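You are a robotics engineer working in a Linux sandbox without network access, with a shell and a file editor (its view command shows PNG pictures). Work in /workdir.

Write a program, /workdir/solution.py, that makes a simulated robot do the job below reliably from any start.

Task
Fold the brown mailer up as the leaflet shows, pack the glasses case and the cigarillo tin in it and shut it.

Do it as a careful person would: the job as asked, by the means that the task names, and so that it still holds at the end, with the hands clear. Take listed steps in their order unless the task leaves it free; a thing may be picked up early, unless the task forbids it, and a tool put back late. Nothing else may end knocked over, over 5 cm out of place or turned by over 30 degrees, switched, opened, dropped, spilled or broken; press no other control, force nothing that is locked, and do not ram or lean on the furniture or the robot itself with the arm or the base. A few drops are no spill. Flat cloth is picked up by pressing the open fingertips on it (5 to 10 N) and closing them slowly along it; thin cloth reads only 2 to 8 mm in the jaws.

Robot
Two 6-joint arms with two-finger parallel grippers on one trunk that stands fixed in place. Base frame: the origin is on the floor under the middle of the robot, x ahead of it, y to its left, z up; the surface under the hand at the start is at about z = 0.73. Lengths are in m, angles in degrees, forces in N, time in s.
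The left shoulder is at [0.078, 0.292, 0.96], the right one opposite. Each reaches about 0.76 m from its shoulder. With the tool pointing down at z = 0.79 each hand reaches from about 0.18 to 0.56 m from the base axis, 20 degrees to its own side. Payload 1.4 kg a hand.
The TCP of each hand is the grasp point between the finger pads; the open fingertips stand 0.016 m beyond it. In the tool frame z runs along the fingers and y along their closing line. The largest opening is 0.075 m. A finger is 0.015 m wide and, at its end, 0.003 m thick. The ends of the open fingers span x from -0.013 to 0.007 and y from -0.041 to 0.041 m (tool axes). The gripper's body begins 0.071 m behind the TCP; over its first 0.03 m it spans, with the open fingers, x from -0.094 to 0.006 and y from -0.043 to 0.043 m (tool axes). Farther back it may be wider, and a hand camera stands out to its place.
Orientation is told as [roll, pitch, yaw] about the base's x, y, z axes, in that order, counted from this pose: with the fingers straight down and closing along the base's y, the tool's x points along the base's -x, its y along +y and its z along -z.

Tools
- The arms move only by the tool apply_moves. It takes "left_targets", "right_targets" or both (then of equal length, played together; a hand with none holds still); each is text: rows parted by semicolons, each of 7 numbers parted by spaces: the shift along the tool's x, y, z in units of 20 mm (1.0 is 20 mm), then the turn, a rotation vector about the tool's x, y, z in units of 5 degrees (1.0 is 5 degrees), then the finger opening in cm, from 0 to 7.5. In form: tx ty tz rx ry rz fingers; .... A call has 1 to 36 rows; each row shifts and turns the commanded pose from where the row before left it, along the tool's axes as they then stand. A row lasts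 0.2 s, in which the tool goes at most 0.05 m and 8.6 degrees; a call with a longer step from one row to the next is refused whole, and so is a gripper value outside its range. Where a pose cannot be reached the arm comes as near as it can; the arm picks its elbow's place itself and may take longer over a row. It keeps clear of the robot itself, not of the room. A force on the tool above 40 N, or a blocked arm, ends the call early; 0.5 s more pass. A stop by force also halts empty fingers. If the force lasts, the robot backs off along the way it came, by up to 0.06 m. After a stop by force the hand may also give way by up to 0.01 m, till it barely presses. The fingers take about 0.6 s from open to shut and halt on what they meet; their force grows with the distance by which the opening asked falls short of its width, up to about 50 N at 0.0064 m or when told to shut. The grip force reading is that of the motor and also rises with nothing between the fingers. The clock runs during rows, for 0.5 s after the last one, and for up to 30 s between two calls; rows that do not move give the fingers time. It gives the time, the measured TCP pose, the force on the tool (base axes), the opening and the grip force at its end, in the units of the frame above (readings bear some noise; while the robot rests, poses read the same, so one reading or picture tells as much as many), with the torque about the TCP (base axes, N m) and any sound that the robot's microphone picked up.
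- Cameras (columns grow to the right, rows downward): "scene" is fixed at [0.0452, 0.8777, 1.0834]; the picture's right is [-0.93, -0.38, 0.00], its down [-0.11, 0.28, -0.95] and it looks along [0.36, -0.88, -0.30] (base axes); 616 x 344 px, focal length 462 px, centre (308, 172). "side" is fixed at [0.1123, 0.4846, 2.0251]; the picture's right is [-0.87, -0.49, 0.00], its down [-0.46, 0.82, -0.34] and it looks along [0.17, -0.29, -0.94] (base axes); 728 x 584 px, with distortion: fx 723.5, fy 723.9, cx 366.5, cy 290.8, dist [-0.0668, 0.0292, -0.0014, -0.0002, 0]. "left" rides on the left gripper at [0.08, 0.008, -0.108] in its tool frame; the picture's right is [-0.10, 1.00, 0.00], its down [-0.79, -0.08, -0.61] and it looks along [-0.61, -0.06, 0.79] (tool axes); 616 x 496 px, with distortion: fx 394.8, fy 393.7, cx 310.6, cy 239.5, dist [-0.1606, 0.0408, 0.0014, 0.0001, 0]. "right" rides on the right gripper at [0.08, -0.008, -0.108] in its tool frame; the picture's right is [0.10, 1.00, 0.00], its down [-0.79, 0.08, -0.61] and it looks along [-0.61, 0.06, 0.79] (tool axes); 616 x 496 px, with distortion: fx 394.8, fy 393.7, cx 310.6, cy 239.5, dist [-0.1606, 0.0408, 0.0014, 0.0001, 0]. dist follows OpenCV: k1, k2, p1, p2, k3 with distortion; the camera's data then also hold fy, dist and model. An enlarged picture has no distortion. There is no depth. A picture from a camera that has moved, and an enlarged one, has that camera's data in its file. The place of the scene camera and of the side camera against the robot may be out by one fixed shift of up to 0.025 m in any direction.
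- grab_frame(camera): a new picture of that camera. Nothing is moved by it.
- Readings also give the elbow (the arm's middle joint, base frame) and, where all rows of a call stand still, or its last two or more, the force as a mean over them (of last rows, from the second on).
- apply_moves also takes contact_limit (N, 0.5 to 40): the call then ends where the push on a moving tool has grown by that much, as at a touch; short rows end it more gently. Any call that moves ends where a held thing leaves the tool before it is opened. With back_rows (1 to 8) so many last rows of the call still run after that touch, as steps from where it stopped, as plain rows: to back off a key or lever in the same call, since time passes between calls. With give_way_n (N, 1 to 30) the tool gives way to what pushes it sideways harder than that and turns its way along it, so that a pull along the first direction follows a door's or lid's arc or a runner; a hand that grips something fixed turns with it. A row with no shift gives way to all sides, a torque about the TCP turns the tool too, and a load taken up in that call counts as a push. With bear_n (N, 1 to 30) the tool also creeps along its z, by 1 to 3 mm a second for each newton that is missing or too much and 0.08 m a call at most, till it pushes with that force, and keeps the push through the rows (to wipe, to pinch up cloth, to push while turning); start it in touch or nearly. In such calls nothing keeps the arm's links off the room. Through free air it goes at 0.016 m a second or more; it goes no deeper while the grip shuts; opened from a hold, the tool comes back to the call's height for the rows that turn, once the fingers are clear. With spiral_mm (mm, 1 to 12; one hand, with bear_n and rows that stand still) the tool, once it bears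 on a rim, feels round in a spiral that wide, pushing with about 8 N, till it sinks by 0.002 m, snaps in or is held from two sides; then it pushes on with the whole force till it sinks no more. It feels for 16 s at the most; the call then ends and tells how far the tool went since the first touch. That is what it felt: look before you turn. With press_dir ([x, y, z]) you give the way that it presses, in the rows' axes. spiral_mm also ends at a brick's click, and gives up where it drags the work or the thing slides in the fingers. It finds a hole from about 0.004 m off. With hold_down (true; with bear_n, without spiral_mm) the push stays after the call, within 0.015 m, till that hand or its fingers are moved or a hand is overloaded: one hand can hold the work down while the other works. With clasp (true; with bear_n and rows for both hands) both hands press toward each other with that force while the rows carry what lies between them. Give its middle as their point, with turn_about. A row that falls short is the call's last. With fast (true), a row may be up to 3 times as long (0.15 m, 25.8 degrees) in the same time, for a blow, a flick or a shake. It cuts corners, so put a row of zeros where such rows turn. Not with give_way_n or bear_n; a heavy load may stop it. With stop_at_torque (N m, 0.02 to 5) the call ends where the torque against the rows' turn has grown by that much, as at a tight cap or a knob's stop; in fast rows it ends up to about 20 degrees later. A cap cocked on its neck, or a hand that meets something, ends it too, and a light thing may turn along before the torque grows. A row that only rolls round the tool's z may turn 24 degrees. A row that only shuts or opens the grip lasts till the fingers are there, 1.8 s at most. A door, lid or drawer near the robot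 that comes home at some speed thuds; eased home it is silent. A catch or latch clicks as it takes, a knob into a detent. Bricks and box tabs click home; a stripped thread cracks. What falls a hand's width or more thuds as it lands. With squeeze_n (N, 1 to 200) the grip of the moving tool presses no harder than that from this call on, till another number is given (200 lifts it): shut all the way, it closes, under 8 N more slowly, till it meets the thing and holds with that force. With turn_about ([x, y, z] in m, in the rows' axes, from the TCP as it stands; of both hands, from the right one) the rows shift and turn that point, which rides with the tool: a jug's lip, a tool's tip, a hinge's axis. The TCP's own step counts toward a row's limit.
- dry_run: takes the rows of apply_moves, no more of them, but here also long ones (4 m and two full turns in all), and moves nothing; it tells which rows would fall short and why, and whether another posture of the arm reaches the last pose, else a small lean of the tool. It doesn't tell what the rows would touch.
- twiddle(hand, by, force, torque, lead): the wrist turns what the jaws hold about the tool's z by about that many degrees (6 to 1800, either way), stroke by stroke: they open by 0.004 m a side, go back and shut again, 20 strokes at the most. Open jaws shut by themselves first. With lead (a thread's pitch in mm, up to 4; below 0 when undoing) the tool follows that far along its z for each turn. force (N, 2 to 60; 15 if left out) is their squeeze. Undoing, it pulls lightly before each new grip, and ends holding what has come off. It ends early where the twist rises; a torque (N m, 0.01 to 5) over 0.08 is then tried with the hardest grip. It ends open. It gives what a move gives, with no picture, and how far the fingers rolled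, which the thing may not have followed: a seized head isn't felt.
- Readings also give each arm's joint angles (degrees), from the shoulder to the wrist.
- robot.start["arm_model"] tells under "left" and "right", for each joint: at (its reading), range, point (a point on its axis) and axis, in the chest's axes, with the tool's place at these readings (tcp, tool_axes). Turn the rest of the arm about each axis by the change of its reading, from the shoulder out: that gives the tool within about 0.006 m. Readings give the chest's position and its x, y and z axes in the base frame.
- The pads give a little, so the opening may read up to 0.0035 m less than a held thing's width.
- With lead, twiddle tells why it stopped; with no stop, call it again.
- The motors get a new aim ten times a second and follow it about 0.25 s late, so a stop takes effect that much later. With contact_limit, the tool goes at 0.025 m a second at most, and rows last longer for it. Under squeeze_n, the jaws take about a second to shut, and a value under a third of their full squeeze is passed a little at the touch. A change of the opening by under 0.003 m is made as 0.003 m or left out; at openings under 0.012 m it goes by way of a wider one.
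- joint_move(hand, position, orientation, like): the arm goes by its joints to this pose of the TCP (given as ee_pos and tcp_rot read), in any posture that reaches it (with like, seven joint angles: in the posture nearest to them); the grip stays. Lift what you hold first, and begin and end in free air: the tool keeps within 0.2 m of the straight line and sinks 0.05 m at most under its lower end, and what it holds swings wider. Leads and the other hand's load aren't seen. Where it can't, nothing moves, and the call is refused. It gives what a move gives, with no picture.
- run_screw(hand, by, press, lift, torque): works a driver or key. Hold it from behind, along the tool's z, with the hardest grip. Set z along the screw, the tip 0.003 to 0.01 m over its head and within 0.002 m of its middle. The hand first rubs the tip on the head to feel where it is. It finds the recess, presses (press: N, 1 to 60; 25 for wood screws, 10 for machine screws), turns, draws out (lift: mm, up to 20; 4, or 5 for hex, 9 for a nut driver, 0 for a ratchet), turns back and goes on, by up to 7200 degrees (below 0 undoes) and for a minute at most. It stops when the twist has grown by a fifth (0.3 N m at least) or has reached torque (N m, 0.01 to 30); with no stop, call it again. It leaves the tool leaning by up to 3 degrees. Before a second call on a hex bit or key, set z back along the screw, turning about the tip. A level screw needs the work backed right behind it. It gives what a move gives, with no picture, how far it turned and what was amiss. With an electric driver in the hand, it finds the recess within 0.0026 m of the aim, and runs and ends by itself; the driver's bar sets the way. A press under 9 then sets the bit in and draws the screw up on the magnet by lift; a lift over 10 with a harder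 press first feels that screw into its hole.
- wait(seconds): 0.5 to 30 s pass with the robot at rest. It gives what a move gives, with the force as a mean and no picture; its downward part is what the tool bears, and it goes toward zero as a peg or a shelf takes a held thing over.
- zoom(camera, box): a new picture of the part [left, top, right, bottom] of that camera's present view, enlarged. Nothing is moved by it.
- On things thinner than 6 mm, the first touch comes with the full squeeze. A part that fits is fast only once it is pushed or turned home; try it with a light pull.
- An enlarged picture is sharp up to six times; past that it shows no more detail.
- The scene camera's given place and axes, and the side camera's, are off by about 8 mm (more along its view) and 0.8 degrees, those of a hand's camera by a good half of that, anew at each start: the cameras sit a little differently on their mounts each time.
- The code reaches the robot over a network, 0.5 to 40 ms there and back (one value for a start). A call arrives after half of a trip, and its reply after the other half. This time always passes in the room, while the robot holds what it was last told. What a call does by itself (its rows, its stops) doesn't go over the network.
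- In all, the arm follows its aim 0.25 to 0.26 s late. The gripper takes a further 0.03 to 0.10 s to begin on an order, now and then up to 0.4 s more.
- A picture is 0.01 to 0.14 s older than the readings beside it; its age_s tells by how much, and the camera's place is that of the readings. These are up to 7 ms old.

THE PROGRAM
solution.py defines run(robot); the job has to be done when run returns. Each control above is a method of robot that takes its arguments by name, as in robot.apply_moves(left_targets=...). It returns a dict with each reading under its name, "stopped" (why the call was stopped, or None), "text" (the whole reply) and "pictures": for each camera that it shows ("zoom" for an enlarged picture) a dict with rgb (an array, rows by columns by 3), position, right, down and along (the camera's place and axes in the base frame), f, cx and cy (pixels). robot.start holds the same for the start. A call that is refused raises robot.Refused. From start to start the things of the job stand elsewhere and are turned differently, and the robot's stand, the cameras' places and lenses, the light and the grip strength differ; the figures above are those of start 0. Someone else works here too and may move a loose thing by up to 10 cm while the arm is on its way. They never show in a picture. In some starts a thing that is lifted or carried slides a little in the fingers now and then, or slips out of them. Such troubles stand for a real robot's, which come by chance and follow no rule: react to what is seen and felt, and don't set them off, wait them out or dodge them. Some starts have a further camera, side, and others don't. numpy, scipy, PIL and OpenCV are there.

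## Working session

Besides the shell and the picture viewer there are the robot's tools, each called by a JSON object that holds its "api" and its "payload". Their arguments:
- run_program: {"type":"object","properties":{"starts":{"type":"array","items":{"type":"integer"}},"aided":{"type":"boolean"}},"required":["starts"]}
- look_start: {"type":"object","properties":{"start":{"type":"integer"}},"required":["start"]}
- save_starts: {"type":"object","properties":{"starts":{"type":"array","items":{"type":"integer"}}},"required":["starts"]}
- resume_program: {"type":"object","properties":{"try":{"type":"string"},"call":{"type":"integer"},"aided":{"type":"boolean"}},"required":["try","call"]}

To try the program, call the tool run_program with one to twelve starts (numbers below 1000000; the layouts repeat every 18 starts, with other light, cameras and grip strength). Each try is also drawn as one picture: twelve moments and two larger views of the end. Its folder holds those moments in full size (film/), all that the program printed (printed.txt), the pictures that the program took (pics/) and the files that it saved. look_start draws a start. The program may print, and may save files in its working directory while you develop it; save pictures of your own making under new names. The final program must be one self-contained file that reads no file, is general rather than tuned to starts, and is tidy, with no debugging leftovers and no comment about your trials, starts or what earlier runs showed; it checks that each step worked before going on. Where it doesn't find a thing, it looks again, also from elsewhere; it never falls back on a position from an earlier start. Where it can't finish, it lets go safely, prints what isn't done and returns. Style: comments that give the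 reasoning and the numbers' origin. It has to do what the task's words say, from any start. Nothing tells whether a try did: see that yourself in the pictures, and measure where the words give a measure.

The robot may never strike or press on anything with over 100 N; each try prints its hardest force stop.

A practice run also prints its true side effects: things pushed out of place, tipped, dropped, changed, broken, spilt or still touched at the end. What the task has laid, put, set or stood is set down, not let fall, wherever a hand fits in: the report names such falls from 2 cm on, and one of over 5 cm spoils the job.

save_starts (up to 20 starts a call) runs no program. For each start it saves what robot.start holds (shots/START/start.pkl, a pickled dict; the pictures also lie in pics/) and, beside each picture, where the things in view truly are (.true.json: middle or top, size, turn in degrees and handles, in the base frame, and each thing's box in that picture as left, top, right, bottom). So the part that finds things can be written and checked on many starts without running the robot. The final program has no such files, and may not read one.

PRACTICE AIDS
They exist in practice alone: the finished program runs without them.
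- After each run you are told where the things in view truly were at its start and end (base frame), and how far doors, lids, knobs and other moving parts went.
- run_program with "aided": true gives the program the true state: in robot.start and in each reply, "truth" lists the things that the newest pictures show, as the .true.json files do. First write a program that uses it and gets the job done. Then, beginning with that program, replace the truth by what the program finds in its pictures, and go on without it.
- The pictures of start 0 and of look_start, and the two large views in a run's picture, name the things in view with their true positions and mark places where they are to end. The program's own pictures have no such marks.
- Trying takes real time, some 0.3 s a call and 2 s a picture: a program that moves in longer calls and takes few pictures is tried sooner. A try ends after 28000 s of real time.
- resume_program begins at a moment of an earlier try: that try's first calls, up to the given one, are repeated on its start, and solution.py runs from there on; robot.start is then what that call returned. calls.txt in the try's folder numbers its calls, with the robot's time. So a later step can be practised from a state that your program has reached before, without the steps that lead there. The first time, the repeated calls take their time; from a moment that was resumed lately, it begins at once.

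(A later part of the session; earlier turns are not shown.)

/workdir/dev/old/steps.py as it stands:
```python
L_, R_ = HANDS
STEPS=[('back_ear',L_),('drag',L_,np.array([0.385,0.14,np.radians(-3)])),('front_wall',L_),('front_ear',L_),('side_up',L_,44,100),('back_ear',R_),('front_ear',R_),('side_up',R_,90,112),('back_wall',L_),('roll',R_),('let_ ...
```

```bash
cd /workdir && ls dev && wc -l dev/{base,body,vis,est,arm,job,steps,dbg}.py
```

```text
all.sh
arm.py
base.py
body.py
dbg.py
est.py
job.py
lg.sh
loc.py
mk.sh
old
rec.py
sheet.py
sim.py
steps.py
t2.py
t7.py
vis.py
    97 dev/base.py
    64 dev/body.py
   184 dev/vis.py
   369 dev/est.py
   302 dev/arm.py
   264 dev/job.py
   561 dev/steps.py
   137 dev/dbg.py
  1978 total
```

```bash
cd /workdir/dev && cat steps.py
```

```text
# ---------------------------------------------------------------- the steps

# How a side wall stands after a failed roll (sprung back, or down but not clicked), and the lid once the hand has left it.
WALL_STATES = {h: [{'outer' + n: a, 'top' + n: b, 'inner' + n: c} for a, b, c in ((52, 52, 62), (90, 70, 110))] for h, n in LETTER.items()}
LID_STATES = [{'lid': 91, 'flap': 88}, {'lid': 55, 'flap': 57}]


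class Job(Bench):
    """A crease keeps about 0.56 of the angle to which it was bent and held, so 90 degrees take some 155."""

    def edge_lift(self, P, R):
        """Way points that lift a flat panel by friction, one open finger's pad pressed against its cut edge: near, bite, lift, off."""
        c, e, L = P.hinge, P.e, P.length
        need = MOMENT * P.width / L
        # Friction (0.5) must carry the lift with some to spare. A side panel gets less, or its other creases would buckle.
        press, top = (min(1 + 3 * need, 10.5), 50) if len(P.names) == 1 else (5, 70)

        def at(r, z, force=(0, 0, 0)):
            return self.way(c + e * r + UP * z, R, 7.5, force, np.sign(R[:, 1] @ e))

        lift = []
        for deg in range(5, top + 1, 5):
            r, t = rise(e, deg)
            lift.append(at(L * r @ e, L * r[2], t * need * min(1, deg / 20) - r * press * (1 - deg / 150)))
        bite = [at(L + 6, 0, -3 * UP), at(L, 0, -4.5 * e - 1.5 * UP), at(L, 0, -press * e)]
        return [at(L + 7, 30), at(L + 6, 8)], bite, lift, [at(L * r @ e + 10, L * r[2] + 2), at(L + 9, L * 0.6)]

    def raise_edge(self, h, P, R):
        """Leaves the panel standing some 17 degrees high, enough to get a finger behind it."""
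        near = self.edge_lift(P, R)[0]
        self.travel(h, near[0])
        self.move({h: near[1:]}, 0.012)
        self.look()
        near, bite, lift, off = self.edge_lift(P, R)
        self.move({h: near[1:]})
        self.settle(h)
        self.move({h: bite[:1]}, 0.004)
        high = np.clip((self.arm[h].true()[0] - bite[0].p)[2], -0.002, 0.005)  # the fingertip has felt where the table is
        bite, lift = [[w._replace(p=w.p + UP * high) for w in ways] for ways in (bite, lift)]
        self.move({h: bite[1:2]}, 0.003)
        self.work(h, bite[2:] + lift, 0.006)
        self.work(h, off, 0.01)
        self.look(3, **{P.names[0]: 18})
        if self.angle(*P.names) < 8:
            raise Halt('the panel did not come up')

    def push(self, hinge, e, length, deg, need, R, grip, drop=12, press=2.2):
        """The outer finger's pad against the back of a panel that stands at deg, overlapping its edge by drop mm.

        While the panel is low, the finger also presses toward the crease so as not to slip off."""
        r, t = rise(e, deg)
        across = np.cross(e, UP)
        down = unit(R[:, 2] - across * (R[:, 2] @ across))
        tip = r * length + down * min(drop, length * r[2] - 4) if down @ t < 0 else r * (length - drop)
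        force = need * (t - r * np.interp(deg, (20, 45, 90), (press, 0.6 * press, 0)))
        return self.way(hinge + UP * 1.5 + tip - t * 1.5, R, grip, force, np.sign(R[:, 1] @ e))

    def push_over(self, h, P, R, ways, step, rest):
        """Gets behind the panel, raising it first if it lies flat, and pushes it along ways(), which starts from its angle."""
        lies_flat = self.angle(*P.names) < 10
        if lies_flat:
            self.raise_edge(h, P, R)
        path = ways()
        first = self.nudged(path[0], P.e * 10)
        if lies_flat:
            self.move({h: [slack(first, 0.02)]}, 0.015)
        else:
            self.travel(h, slack(first, 0.02))
        self.move({h: [first]}, 0.015)
        self.work(h, path, step, rest)
        return path

    def crease_flat(self, h, panel, attitude, options, top, spots, enough=0.015, **also):
        """Folds a panel of the flat blank over to top degrees. An option is (place, lean along the crease, tilt, opening)."""
        name = panel(options[0]).names[0]

        def over(o, start):
            P = panel(o)
            need = MOMENT * P.width / (P.length - 8)
            # The front wall's flat ears land on the side panels at the end and have to bend too.
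            last, press = (2.6, 1.6) if name == 'front' else (1, 2)
            return [self.push(P.hinge, P.e, P.length, deg, need * np.interp(deg, (start, start + 18, 130, 150), (0.3, 1, 1, last)),
                              attitude(o, o[2]), o[3], press=press) for deg in np.linspace(start, top, 24)]

        def plan(o):
            near, bite, lift, _ = self.edge_lift(panel(o), attitude(o, 7))
            return [near[1], bite[2], lift[-1]] + few(over(o, 20))

        o = self.pair(h, options, plan, spots, enough=enough, **{name: top})
        self.push_over(h, panel(o), attitude(o, 7), lambda: over(o, self.angle(name)), 0.007, 12)
        back = [slack(w) for w in over(o, 0.6 * top - 15)[::-4]]
        self.work(h, back + [slack(back[-1], 0.04)], 0.015)
        self.look(3, **{name: 86}, **also)

    def back_ear(self, h):
        s = SIDE[h]
        self.crease_flat(h, lambda o: Flap(['bear' + LETTER[h]], np.array([o[0], s * 95, 0]), s * V, 54.3, 62),
                         lambda o, tilt: lean(0, o[1], -s * tilt), list(product([88], (0, 12, 24, 36), (10, 25, 40), [3])),
                         150, [(30, -s * 20), (30, -s * 50), (10, -s * 50)])

    def front_wall(self, h):
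        """The hand pushes as nearly in line with the holding one as room allows, or it would turn the blank."""
        s = SIDE[h]
        self.crease_flat(h, lambda o: Flap(['front'], np.array([-59, s * o[0], 0]), -U, 68, 190),
                         lambda o, tilt: turn(V, -tilt) @ lean(s * 90, 0, -s * o[1]),
                         [(v, roll, 7, 5) for v in (26, 33, 40, 48, 58) for roll in (24, 30)],
                         157, [(28, 0)], 0.005, fearL=-16, fearR=-16)

    def on_panel(self, name, uv, along, edge, grip, force=(0, 0, 0), tip=None, **folds):
        """The jaws astride a panel, folded as given: fingertips at uv, fingers along and straight edge facing these ways of the blank."""
        R, t = [a[NAMES.index(name)] for a in fold({**self.world.angles(), **folds})]
        z = unit(along)
        x = unit(edge - z * (z @ edge))
        return self.way(R @ [*uv, 0] + t * 1000, R @ np.column_stack([x, np.cross(z, x), z]), grip, force, tip=tip)

    def front_ear(self, h):
        """Grips the ear of the standing front wall and turns it in. An option is (slant, how far the hand is turned at first)."""
        s, name = SIDE[h], 'fear' + LETTER[h]

        def at(o, deg, grip=0, wall=85):
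            return self.on_panel(name, (-98, s * 130), turn(UP, s * o[0]) @ U, -s * V, grip, **{'front': wall, name: deg})

        def astride(o, deg, wall, spare=0, push=0):
            """The hand is turned to o[1] already; its nearer pad lies spare mm from the end of the ear, which stands at deg."""
            w, behind = at(o, o[1], 0, wall), np.radians(o[1] - deg)
            grip = min(7.5, 4 + (o[1] - ear) * 0.07)
            off = w.R[:, 1] * np.sign(w.R[:, 1] @ (at(o, o[1] - 10, 0, wall).p - w.p))
            shift = w.R[:, 0] * max(0, 46 - 54 * np.cos(behind)) + off * (54 * np.sin(behind) + 1.5 + spare - grip * 5) - UP * 10
            return Way(w.p + shift / 1000, w.R, grip, np.r_[-off * push, np.cross(w.R @ TIP, -off * push) * 0.5])

        def open_round(o):
            return astride(o, ear, self.angle('front'), np.interp(o[1] - ear, (0, 35), (18, 7)))

        ear = self.angle(name)
        options = [(slant, ear + ahead) for ahead in (0, 20, 35, 50, 62, 72) for slant in (0, -15, 15, -30, 30)]
        o = self.pair(h, options, lambda o: [open_round(o), at(o, 55), at(o, 100), at(o, 153)],
                      [(30, -s * 20), (30, -s * 50), (10, -s * 50)], **{name: 153})
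        self.travel(h, slack(open_round(o), 0.05))
        self.look()
        ear = self.angle(name)
        self.move({h: [open_round(o)]})
        wall = 91  # a little inward: any pull outward would undo the front wall's crease
        drawn = [astride(o, deg, wall, 0, 2.5) for deg in np.arange(ear, o[1] - 22, 7)]
        self.move({h: drawn + [at(o, o[1], self.arm[h].aim.grip, wall), at(o, o[1], 0, wall)]}, 0.01, rest=2, squeeze_n=20)
        self.gripped(h, 0.003, 0.015)  # the ear may still lie slantwise in the jaws
        self.move({h: [at(o, deg, 0, wall) for deg in np.arange(153, o[1], -8)[::-1]]}, deg=8.3, rest=12)
        self.move({h: [at(o, deg, 0, wall) for deg in range(140, 89, -10)] + [at(o, 90, 2, wall)]}, rest=1)
        self.lift_off(h, 0.05)
        self.look(3, **{name: 85})

    def inner_hinge(self, h, u, outer, hook):
        """Where the inner wall turns, with the hook's bend shared alike by the two creases of the top strip."""
        e = SIDE[h] * V
        return U * u + e * 98.2 + rise(e, outer)[0] * 68.1 + rise(e, outer + hook / 2)[0] * 6.7

    def side_up(self, h, outer, hook):
        """Creases a side: the outer wall up to one angle, then the hook (top strip and inner wall) over to the other."""
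        s, n = SIDE[h], LETTER[h]
        P = Flap(['top' + n, 'inner' + n], np.array([-5, s * 170, 0]), s * V, 68.3, 112)

        def path(o):
            now = self.angle('outer' + n), max(self.angle(*P.names), 18)
            keys = [now, (5, 45), (0.3 * outer, 55), (0.55 * outer, 55), (0.83 * outer, 55), (outer, 65), (outer, 90), (outer, hook)]
            return [self.push(self.inner_hinge(h, -5, A, K), s * V, 65.3, A + K, 1.8, lean(0, o[0], -s * o[1]),
                              np.interp(A + K, (20, 60), (4.5, 3)), 15, 1.5) for A, K in via(np.maximum(keys, now), 29)]

        def plan(o):
            near, bite, lift, _ = self.edge_lift(P, lean(0, o[0], -s * 7))
            return [near[1], bite[2], lift[-1]] + few(path(o))

        o = self.pair(h, list(product((0, 12, 24, 36), (15, 30))), plan, [(10, -s * 30), (10, -s * 55), (-12, -s * 20), (-12, -s * 45)])
        ways = self.push_over(h, P, lean(0, o[0], -s * 7), lambda: path(o), 0.01, 8)
        self.work(h, [slack(w, 0.003) for w in ways[:12:-3]] + [slack(ways[13], 0.05)], 0.015)
        self.world.expect(3, **{'inner' + n: 8})
        self.look(3, **{'outer' + n: 0.54 * outer, 'top' + n: 0.43 * hook})

    def back_wall(self, h):
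        """Swings the back wall up by its ear, in strokes since the hand can pitch only so far, and keeps it pressed down there."""
        s, g = SIDE[h], OTHER[h]

        def stroke(start, pitch):
            end = min(94, start + 48 - pitch)
            return [self.on_ear(h, deg, 48 - end + deg, 0, -UP * np.interp(deg, (55, 90), (0, 6))) for deg in np.linspace(start, end, 9)], end

        for _ in range(8):
            start = self.angle('back')
            pitch = self.pair(h, [p for p in (-20, -12, -4, 4, 12, 20) if p > min(start - 56, 19)], lambda p: few(stroke(start, p)[0], 3),
                              [(-10, -s * 10), (10, -s * 20), (-20, -s * 30)], back=90)
            astride = slack(stroke(start, pitch)[0][0])._replace(grip=3)
            if np.linalg.norm(astride.p - self.arm[h].aim.p) > 0.03:
                self.travel(h, slack(astride, 0.045)._replace(grip=4))
                self.look()
            ways, end = stroke(start, pitch)
            self.move({h: [slack(ways[0])._replace(grip=3)]}, 0.015)
            self.move({h: [slack(ways[0])]}, rest=2, squeeze_n=50)
            self.gripped(h, 0.003)
            if start > 18:  # the lid is off the table, so the mailer now fits where the last steps need it
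                self.place = FINAL_PLACE + [max(0, min(self.place[0] - FINAL_PLACE[0], 0.01)), 0, 0]
            if not self.in_place():
                hold, was = self.arm[g].aim, self.world.pose
                self.lift_off(g, 0.02)
                self.slide({h: slack(ways[0]), g: self.arm[g].aim})
                self.look(8, 5, back=start)
                hold = self.carried(hold, was, self.world.pose)
                self.move({g: [slack(hold), hold]}, 0.01)
                ways = stroke(start, pitch)[0]
            self.move({h: ways}, rest=3)
            if end > 88:
                break
            back = ways[::-1][:1 + int(8 * 24 / (end - start))]
            self.move({h: back + [slack(back[-1])._replace(grip=3)]}, rest=1)
            self.look(3, back=0.37 * end)
        else:
            raise Halt('the back wall does not stay up')
        self.move({h: [self.on_ear(h, 91, 45, 0, -10 * UP)]})
        self.lift_off(g, 0.11)
        self.look(3, 5, back=89)

    def roll(self, h):
        """Rolls a side wall over its two ears with the corner in the open jaws, pinches it, and presses its tabs home."""
        s, n = SIDE[h], LETTER[h]
        e, outer, hook = s * V, self.angle('outer' + n), self.angle('top' + n, 'inner' + n)
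        pinched = outer + hook > 240

        def at(u, pitch, v, z, tilt, grip, inward, down):
            return self.way((u, s * v, z), lean(0, pitch, -s * tilt), grip, -e * inward - UP * down, s)

        def swing(o):
            """The inner finger leads the hook over the ears, the outer one brings the wall up behind it."""
            ways, low = [], min(outer, 60)
            for a in np.linspace(low - 10, 82, 14):
                k, r, need = [np.interp(a, (low, low + 17, 82), x) for x in ((hook, hook + 8, max(70, hook + 8)), (22, 22, 28), (0.3, 2, 2.7))]
                along, t = rise(e, a + k)
                p = self.inner_hinge(h, 0, a, 10) + UP * 1.5 + along * r - t * 1.5
                span = np.clip(p[2] - 30, 0, 42)
                ways.append(at(*o, p @ e + span, p[2] - span, 45, span / 7, -need * t @ e, -need * t[2]))
            return ways

        def close(o):
            keys = [(*o, 47, 45, 6, 2.5, 2), (*o, 48, 30, 5.4, 3, 2.5), (*o, 47, 15, 4.8, 3, 3),
                    (22, 44, 43, 5, 4, 2.5, 4), (26, 47, 36, 0, 3.2, 2, 4), (26, 47, 30, 0, 2.4, 1, 2)]
            return [at(u, pitch, 99.7, *k) for u, pitch, *k in via(keys, 16)]

        def heel(z, grip, down=0):
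            """At a pitch of 47 degrees the gripper's heel reaches the wall's ridge while the fingers still pinch its foot."""
            return self.way((-36, s * 94.8, z), lean(0, 47), grip, -down * UP, tip=HEEL)

        def plan(o):
            return few(swing(o), 3) * (not pinched) + few(close(o), 3) + [heel(70, 0, 14)]

        options = [(15, 40), (20, 46), (5, 32)]
        if self.rolled:  # the pinch jolts the holding hand, whose reading must stay under the robot's stop
            o = self.pair(h, options, plan, [(-10, -s * 30), (-10, -s * 50), (10, -s * 40)], LID, press=11)
        else:  # the other hand holds the back wall
            o = self.best(h, options, plan, off=LID)
        self.travel(h, slack(heel(150, 3) if pinched else swing(o)[0], 0.02))
        self.look()
        self.move({h: [heel(86, 3)] if pinched else swing(o) + close(o)}, 0.01)
        self.heard = ''
        for _ in range(3):
            self.move({h: [heel(86, 1.6), heel(90, 0)]}, rest=5, squeeze_n=35)
            if not 0.004 < self.arm[h].opening < 0.0105:  # two walls and an ear are 9 mm
< truncated lines 265-295 >
...floor + 0.003] + unit(R[:, 0] * [1, 1, 0]) * 0.002 - R @ (TIP + [0.005, 0, 0]), R, grip)

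        def pick(o):
            return jaws(self.goods[name], floor, *o, 7.5)

        def put(o, grip=0, up=0):
            return slack(jaws([*self.to_base([-2, 0, 0])[:2], self.world.pose[2] + np.pi / 2], level, 0, o[1], grip), up)

        self.park('left')
        if name not in self.goods:
            raise Lost('the %s is not to be seen' % name)
        high = TABLE + 0.095 - level  # the walls are 68 mm high
        for _ in range(4):  # until it is seen, from just above, where the hand has gone for it
            on_board = name in self.board and np.linalg.norm((self.goods[name] - self.board[name])[:2]) < 0.03
            floor = TABLE + BOARD * on_board
            o = self.best(h, [(end, slant) for slant in (20, 30, 10, 40) for end in (0, 1)], lambda o: [pick(o), put(o, width, high), put(o, width)])
            self.travel(h, slack(pick(o), 0.06))
            was, now = self.goods[name], find_goods(self.world, [self.view(h)], name, floor)
            if now is None:
                raise Lost('the %s is not where it was' % name)
            now[2] -= np.pi * np.round((now[2] - was[2]) / np.pi)
            self.goods[name] = now
            if (np.abs(now - was) < [0.015, 0.015, 0.2]).all():
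                break
        w = pick(o)
        self.move({h: [slack(w, 0.025)]})
        self.settle(h)
        self.move({h: [w]}, 0.008)
        self.move({h: [w._replace(grip=0)]}, rest=4, squeeze_n=25)
        self.gripped(h, size[1])
        self.move({h: [slack(w, 0.035)._replace(grip=0)]}, carrying=True)
        load = np.array([[*(w.R.T @ (UP * 0.007 + unit(w.R[:, 0] * [1, 1, 0]) * d) + TIP), 0.025] for d in (-0.05, 0, 0.05)])
        self.travel(h, self.nudged(put(o, 0, high), [-35, -200, 0]), load)
        self.look()
        self.gripped(h, size[1])
        self.move({h: [self.nudged(put(o, 0, high), -20 * U), put(o, 0, high)]}, carrying=True)
        self.settle(h, carrying=True)
        self.move({h: [put(o, 0, 0.012), put(o, 0, -0.002)]}, 0.012, rest=1, carrying=True)
        self.move({h: [put(o, width + 0.7)]}, rest=2)
        self.move({h: [put(o, width + 0.7, high), self.nudged(put(o, width + 0.7, high), [-20, -20, 10])]})
        if not self.inside(name, self.look(3)):
            raise Lost('the %s is not in the box' % name)
        self.packed.append(name)

    def inside(self, name, views):
        """Whether some view shows 15 square cm of that thing's colour through the box's mouth."""
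        for view in views:
            Rc, eye, _ = self.world.camera(view, self.world.x)
            mouth = np.array([self.to_base([u, v, 68]) for u, v in ((-59, -92), (59, -92), (59, 92), (-59, 92))])
            C = (mouth - eye) @ Rc
            if C[:, 2].min() > 0.02:
                shown = cv2.fillConvexPoly(np.zeros_like(view.hidden), view.pix(C).astype(np.int32), 1) & coloured(view, name)
                if shown.sum() * (C[:, 2].mean() / view.f[0]) ** 2 > 0.0015 * 0.5:
                    return True
        return False

    def flap(self, h):
        """Bends the flap to about 105 degrees only: its spring against the front wall is what keeps the lid shut."""
        s = SIDE[h]

        def at(o, deg, grip=0, pull=0, lid=0):
            D = turn(UP, s * o[0])
            return self.on_panel('flap', (241.5 + 22, s * 45), D @ -U, D @ V * s, grip, pull * U, TIP, lid=lid, flap=deg)

        def path(o):
            start = self.angle('flap')
            return [at(o, deg, 0, np.interp(deg - start, (0, 15), (0, 2.2))) for deg in np.linspace(start, o[1], 15)]

        def astride(grip, back=0):
            w = at(o, self.angle('flap'), grip, 0, self.angle('lid'))
            return w._replace(p=w.p - w.R[:, 2] * back)

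        o = self.pair(h, [(slant, top) for top in (104, 94, 84) for slant in (90, 78, 66)], lambda o: few(path(o)),
                      [(-59, -s * 30), (-59, -s * 50)], enough=0.004, flap=105, lid=3)
        self.travel(h, astride(4, 0.06))
        self.look()
        self.move({h: [astride(4)]}, 0.02)
        self.settle(h)
        self.move({h: [astride(0)]}, rest=2, squeeze_n=50)
        self.gripped(h, 0.003)
        self.work(h, path(o), 0.02, rest=8)
        self.work(h, [at(o, deg) for deg in np.linspace(o[1], 0.56 * o[1], 7)[1:]], 0.02)
        self.let_go(h, 3, 0.06)
        self.world.expect(3, lid=0)
        self.look(3, flap=0.55 * o[1])

    def wing(self, h):
        """One finger pushes the wing round, then the jaws pinch it against the lid, so that it stays past 90 degrees."""
        s, name = SIDE[h], 'wing' + LETTER[h]

        def at(o, deg, need=0, off=0, grip=7.5):
            """The front finger's innermost corner on the wing's outer face; the lid gives by 3 degrees a newton."""
            lid = self.angle('lid') + 3 * need * np.cos(np.radians(deg))
            R, t = [a[NAMES.index(name)] for a in fold({**self.world.angles(), name: deg, 'lid': lid})]
            hand = lean(s * o[0], 0, -s * o[1])
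            tip = TIP + [-0.005 * s * np.sign(hand[1, 0]), -np.sign(hand[0, 1]) * grip / 200, 0]
            spot = [187, s * (87.5 + np.interp(deg, (140, 175), (44, 30))), -np.interp(deg, (0, 90), (6, 1.5)) - off]
            return self.way(R @ spot + t * 1000, hand, grip, R @ [0, s * 0.15 * (deg < 100), 1] * need, tip=tip)

        def plan(o):
            return [at(o, 0, 0, 14)] + [at(o, deg, 3.2) for deg in (0, 50, 90, 125)] + [at(o, 175, 0, 0, 0.6)]

        o = self.pair(h, [(90, 45), (90, 38), (-90, 75), (-90, 68), (90, 32), (-90, 62)], plan,
                      [(-59, -s * 30), (-59, -s * 50), (-59, s * 25)], ('flap',), **{name: 160})
        self.travel(h, self.nudged(at(o, self.angle(name), 0, 14), s * 40 * V))
        self.look()
        start = self.angle(name)
        self.move({h: [at(o, start, 0, 14)]})
        ways = [at(o, deg, np.interp(deg - start, (0, 15), (1, 3.2))) for deg in np.linspace(start, 125, 20)]
        ways += [at(o, deg, need, 0, grip) for deg, need, grip in via([(130, 3.2, 7), (145, 3, 3.5), (160, 1, 1.8), (175, 0, 0.6)], 10)]
        self.work(h, ways, 0.01)
        self.move({h: [ways[-1]._replace(grip=0)]}, rest=10, squeeze_n=12)
        back = [at(o, deg, 0, 3, grip) for deg, grip in via([(160, 2.5), (135, 5), (110, 7), (85, 7.5)], 7)]
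        self.work(h, back + [self.nudged(back[-1], s * 40 * V)], 0.025)
        self.world.expect(3, lid=self.angle('lid'))
        self.look(3, **{name: 98})

    def on_lid(self, h, roll, lid, flap, pitch, r, spare, back, down):
        """One fingertip on the flap, r from its crease, the other on the lid or spare short of it, pushing back and down so hard."""
        Rs, ts = fold({**self.world.angles(), 'lid': lid, 'flap': flap})
        (A, a), (B, b) = [(Rs[NAMES.index(n)], ts[NAMES.index(n)] * 1000) for n in ('lid', 'flap')]
        hinge, front, across = A @ [127, 0, -1.5] + a, B @ [241.5 + r, -SIDE[h] * 20, -1.5] + b, turn(V, -pitch) @ U
        span = min((hinge - front) @ A[:, 2] / (across @ A[:, 2]) + spare, 75)
        return self.way(front + across * span / 2, turn(V, -pitch) @ lean(-SIDE[h] * 90, 0, -SIDE[h] * roll), span / 10, U * back - UP * down)

    def reopen(self, h, spots):
        """A lid that has been down yields too easily for its flap to be curled: shut fingers under the flap's end bend it back."""
        def path(o):
            end = rise(U, self.angle('lid') + 90)[0] * 114.5 + rise(U, self.angle('lid', 'flap') + 90)[0] * 61
            start, R = np.degrees(np.arctan2(end[2], -end[0])), turn(V, -o[0]) @ lean(-SIDE[h] * 90, 0, -SIDE[h] * o[1])
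            return [self.push(np.array([56, 0, 68]), -U, np.linalg.norm(end), deg, 1.5, R, 0, 18, 0.5)
                    for deg in np.linspace(start, start + self.angle('lid') + 32, 20)]

        o = self.pair(h, list(product((40, 30), (15, 30))), lambda o: few(path(o)), spots, press=13)
        self.travel(h, self.nudged(path(o)[0], [-25, 0, -5]))
        ways = path(o)
        self.move({h: ways}, 0.015, rest=10)
        self.move({h: [self.nudged(ways[-1], [-130, 0, -20])]})
        self.look(5, 10, lid=4, flap=self.angle('flap'))

    def shut(self, h):
        """Curls the flap under until it rests on the wings, brings the lid down so that all three enter the box, and presses it home."""
        s = SIDE[h]

        def path(o):
            """The forces are those of the two creases on the fingers. The front finger guides the flap in from just over the front wall."""
            lid, flap, pitch = self.angle('lid'), self.angle('flap'), o[1]
            keys = [(lid, flap, pitch, 42, 26, 0, 0), (lid + 7, flap + 16, pitch, 42, 22, 0, 2), (lid + 10, 90, pitch, 40, 18, 1.2, 4.5),
                    (lid + 11, 105, pitch, 38, 16, 2.6, 6), (lid + 12, 117, pitch - 3, 38, 14, 4, 6.5),
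                    (lid + 15, 117, pitch - 6, 38, 0, 3.5, 7), (max(26, lid + 19), 117, pitch - 7, 38, 0, 2.5, 7.5),
                    (38, 117, -6, 38, 0, 3.5, 7.5), (46, 117, -3, 40, 0, 4, 8), (54, 117, 3, 41, 0, 4, 7.5), (62, 117, 10, 41, 0, 3.5, 7),
                    (70, 117, 10, 33, 6, 3, 7.5), (78, 108, 2, 14, 12, 2, 8), (85, 98, -3, 1, 16, 1, 9)]
            return [self.on_lid(h, o[0], *k) for k in via(keys, 3 * len(keys) - 2)]

        def press(r, grip, force):
            """The rear finger on the shut lid, r from its crease."""
            return self.way((59 - r, -s * 20, 70), turn(V, grip) @ lean(-s * 90, 0, -s * o[0]), grip, -force * UP, s)

        o, ridge = (20, 0), [(-25, -s * 95.5)]
        if 15 < self.angle('lid') < 65:
            self.reopen(h, ridge)
        if self.angle('lid') < 65:
            o = self.pair(h, [(roll, pitch) for pitch in (0, 8, 16) for roll in (20, 30)],
                          lambda o: [slack(path(o)[0], 0.025)] + few(path(o), 7), ridge, press=13)
            self.travel(h, slack(path(o)[0], 0.025))
            self.look()
            ways = path(o)
            self.move({h: ways[:13]}, 0.01, rest=1)
            self.move({h: ways[13:16]}, 0.01, rest=4, squeeze_n=14)  # the jaws must hold the corner before the lid goes on
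            self.move({h: ways[16:] + [press(45, 7.5, 11)]}, 0.01, rest=6)
            self.move({h: [slack(press(45, 7.5, 0), up) for up in (0, 0.05)]})
            self.look(5, 8, LID_STATES[1:], **LID_STATES[0])
            if self.angle('lid') < 65:
                raise Halt('the lid sprang open')
        w = press(98, 0, 9)
        self.travel(h, slack(w, 0.05))
        self.move({h: [slack(w), w]}, 0.012, rest=12)
        self.move({h: [slack(w), slack(w, 0.1)]})
        self.look(3, 8, LID_STATES[1:], **LID_STATES[0])

    def steps(self):
        """What is to be done, how, how to tell that it is, and the creases that a failed attempt may have left anywhere."""
        L, R = HANDS

        def crease(what, act, least, *names, also=(), states=()):
            return what, act, lambda: self.angle(*names) >= least, names + also, states

        def to_place():
            if self.place is None:
                self.place = self.working_place()
            self.drag()

        return [
            ('find the mailer', self.calibrate, lambda: self.table is not None, ()),
            crease('fold the left back ear', lambda: self.back_ear(L), 65, 'bearL'),
            ('slide the blank within reach', to_place, lambda: self.place is not None and self.in_place(1.5), ()),
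            crease('raise the front wall', lambda: self.front_wall(L), 84, 'front', also=('fearL', 'fearR')),
            crease('fold the left front ear', lambda: self.front_ear(L), 72, 'fearL', also=('front',)),
            crease('crease the left side', lambda: self.side_up(L, 44, 100), 55, 'outerL', 'topL', 'innerL'),
            crease('fold the right back ear', lambda: self.back_ear(R), 65, 'bearR'),
            crease('fold the right front ear', lambda: self.front_ear(R), 72, 'fearR', also=('front',)),
            crease('crease the right side', lambda: self.side_up(R, 90, 112), 80, 'outerR', 'topR', 'innerR'),
            ('raise the back wall and roll the right side', self.first_side, lambda: R in self.rolled,
             ('back', 'outerR', 'topR', 'innerR'), WALL_STATES[R]),
            ('roll the left side', lambda: self.roll(L), lambda: L in self.rolled, ('outerL', 'topL', 'innerL'), WALL_STATES[L]),
            *[('pack the ' + n, lambda n=n: self.pack(n), lambda n=n: n in self.packed, ()) for n in GOODS],
            crease('fold the flap', lambda: self.flap(R), 42, 'flap', also=('lid',)),
            crease('fold the right wing', lambda: self.wing(R), 88, 'wingR', also=('lid',)),
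            crease('fold the left wing', lambda: self.wing(L), 88, 'wingL', also=('lid',)),
            crease('shut the lid', lambda: self.shut(L), 87, 'lid', also=('flap',), states=LID_STATES)]

    def hands_off(self):
        """Frees both hands and raises them; goods that are still in the jaws are set down first."""
        for h, arm in self.arm.items():
            low = (arm.aim.p + arm.aim.R @ TIP)[2] - TABLE
            if arm.aim.grip == 0 and arm.opening > 0.03:
                self.move({h: [slack(arm.aim, 0.003 - low)]}, 0.01)
            if low < 0.2:
                self.let_go(h, max(arm.opening * 100 + 0.7, 3) if arm.opening < 0.065 else 7.5, 0.04)

    def recover(self, trouble, creases, states):
        self.hands_off()
        self.world.expect(15, **{n: self.angle(n) for n in creases})
        if not isinstance(trouble, Lost):
            return self.look(8, others=states)
        if self.table is not None:
            for h in HANDS:
                self.park(h)
            self.survey()

    def attempt(self, what, act, done, creases, states=()):
        """Up to four tries at one step, each from what is seen after the last."""
        trouble = None
        for _ in range(4):
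            try:
                if trouble:
                    self.recover(trouble, creases, states)
                    trouble = None
                if not done():
                    if not self.in_place(3) and self.angle('lid') < 20:
                        self.drag()
                    act()
                if done():
                    return
            except (Halt, self.robot.Refused) as error:
                trouble = error
        raise Halt(trouble or 'it does not stay')


FINAL_PLACE = np.array([0.378, 0.17, 0])  # from here both arms reach round the standing lid, and clear the beam at the rolls


def run(robot):
    job = Job(robot)
    todo = job.steps()
    try:
        while todo:
            job.attempt(*todo[0])
            todo.pop(0)
    except Halt as why:
        print('Not done: %s (%s).' % (', '.join(step[0] for step in todo), why))
    try:
        job.hands_off()
        for h in HANDS:
            job.park(h)
    except (Halt, robot.Refused) as why:
        print('The hands could not be parked (%s).' % why)
```

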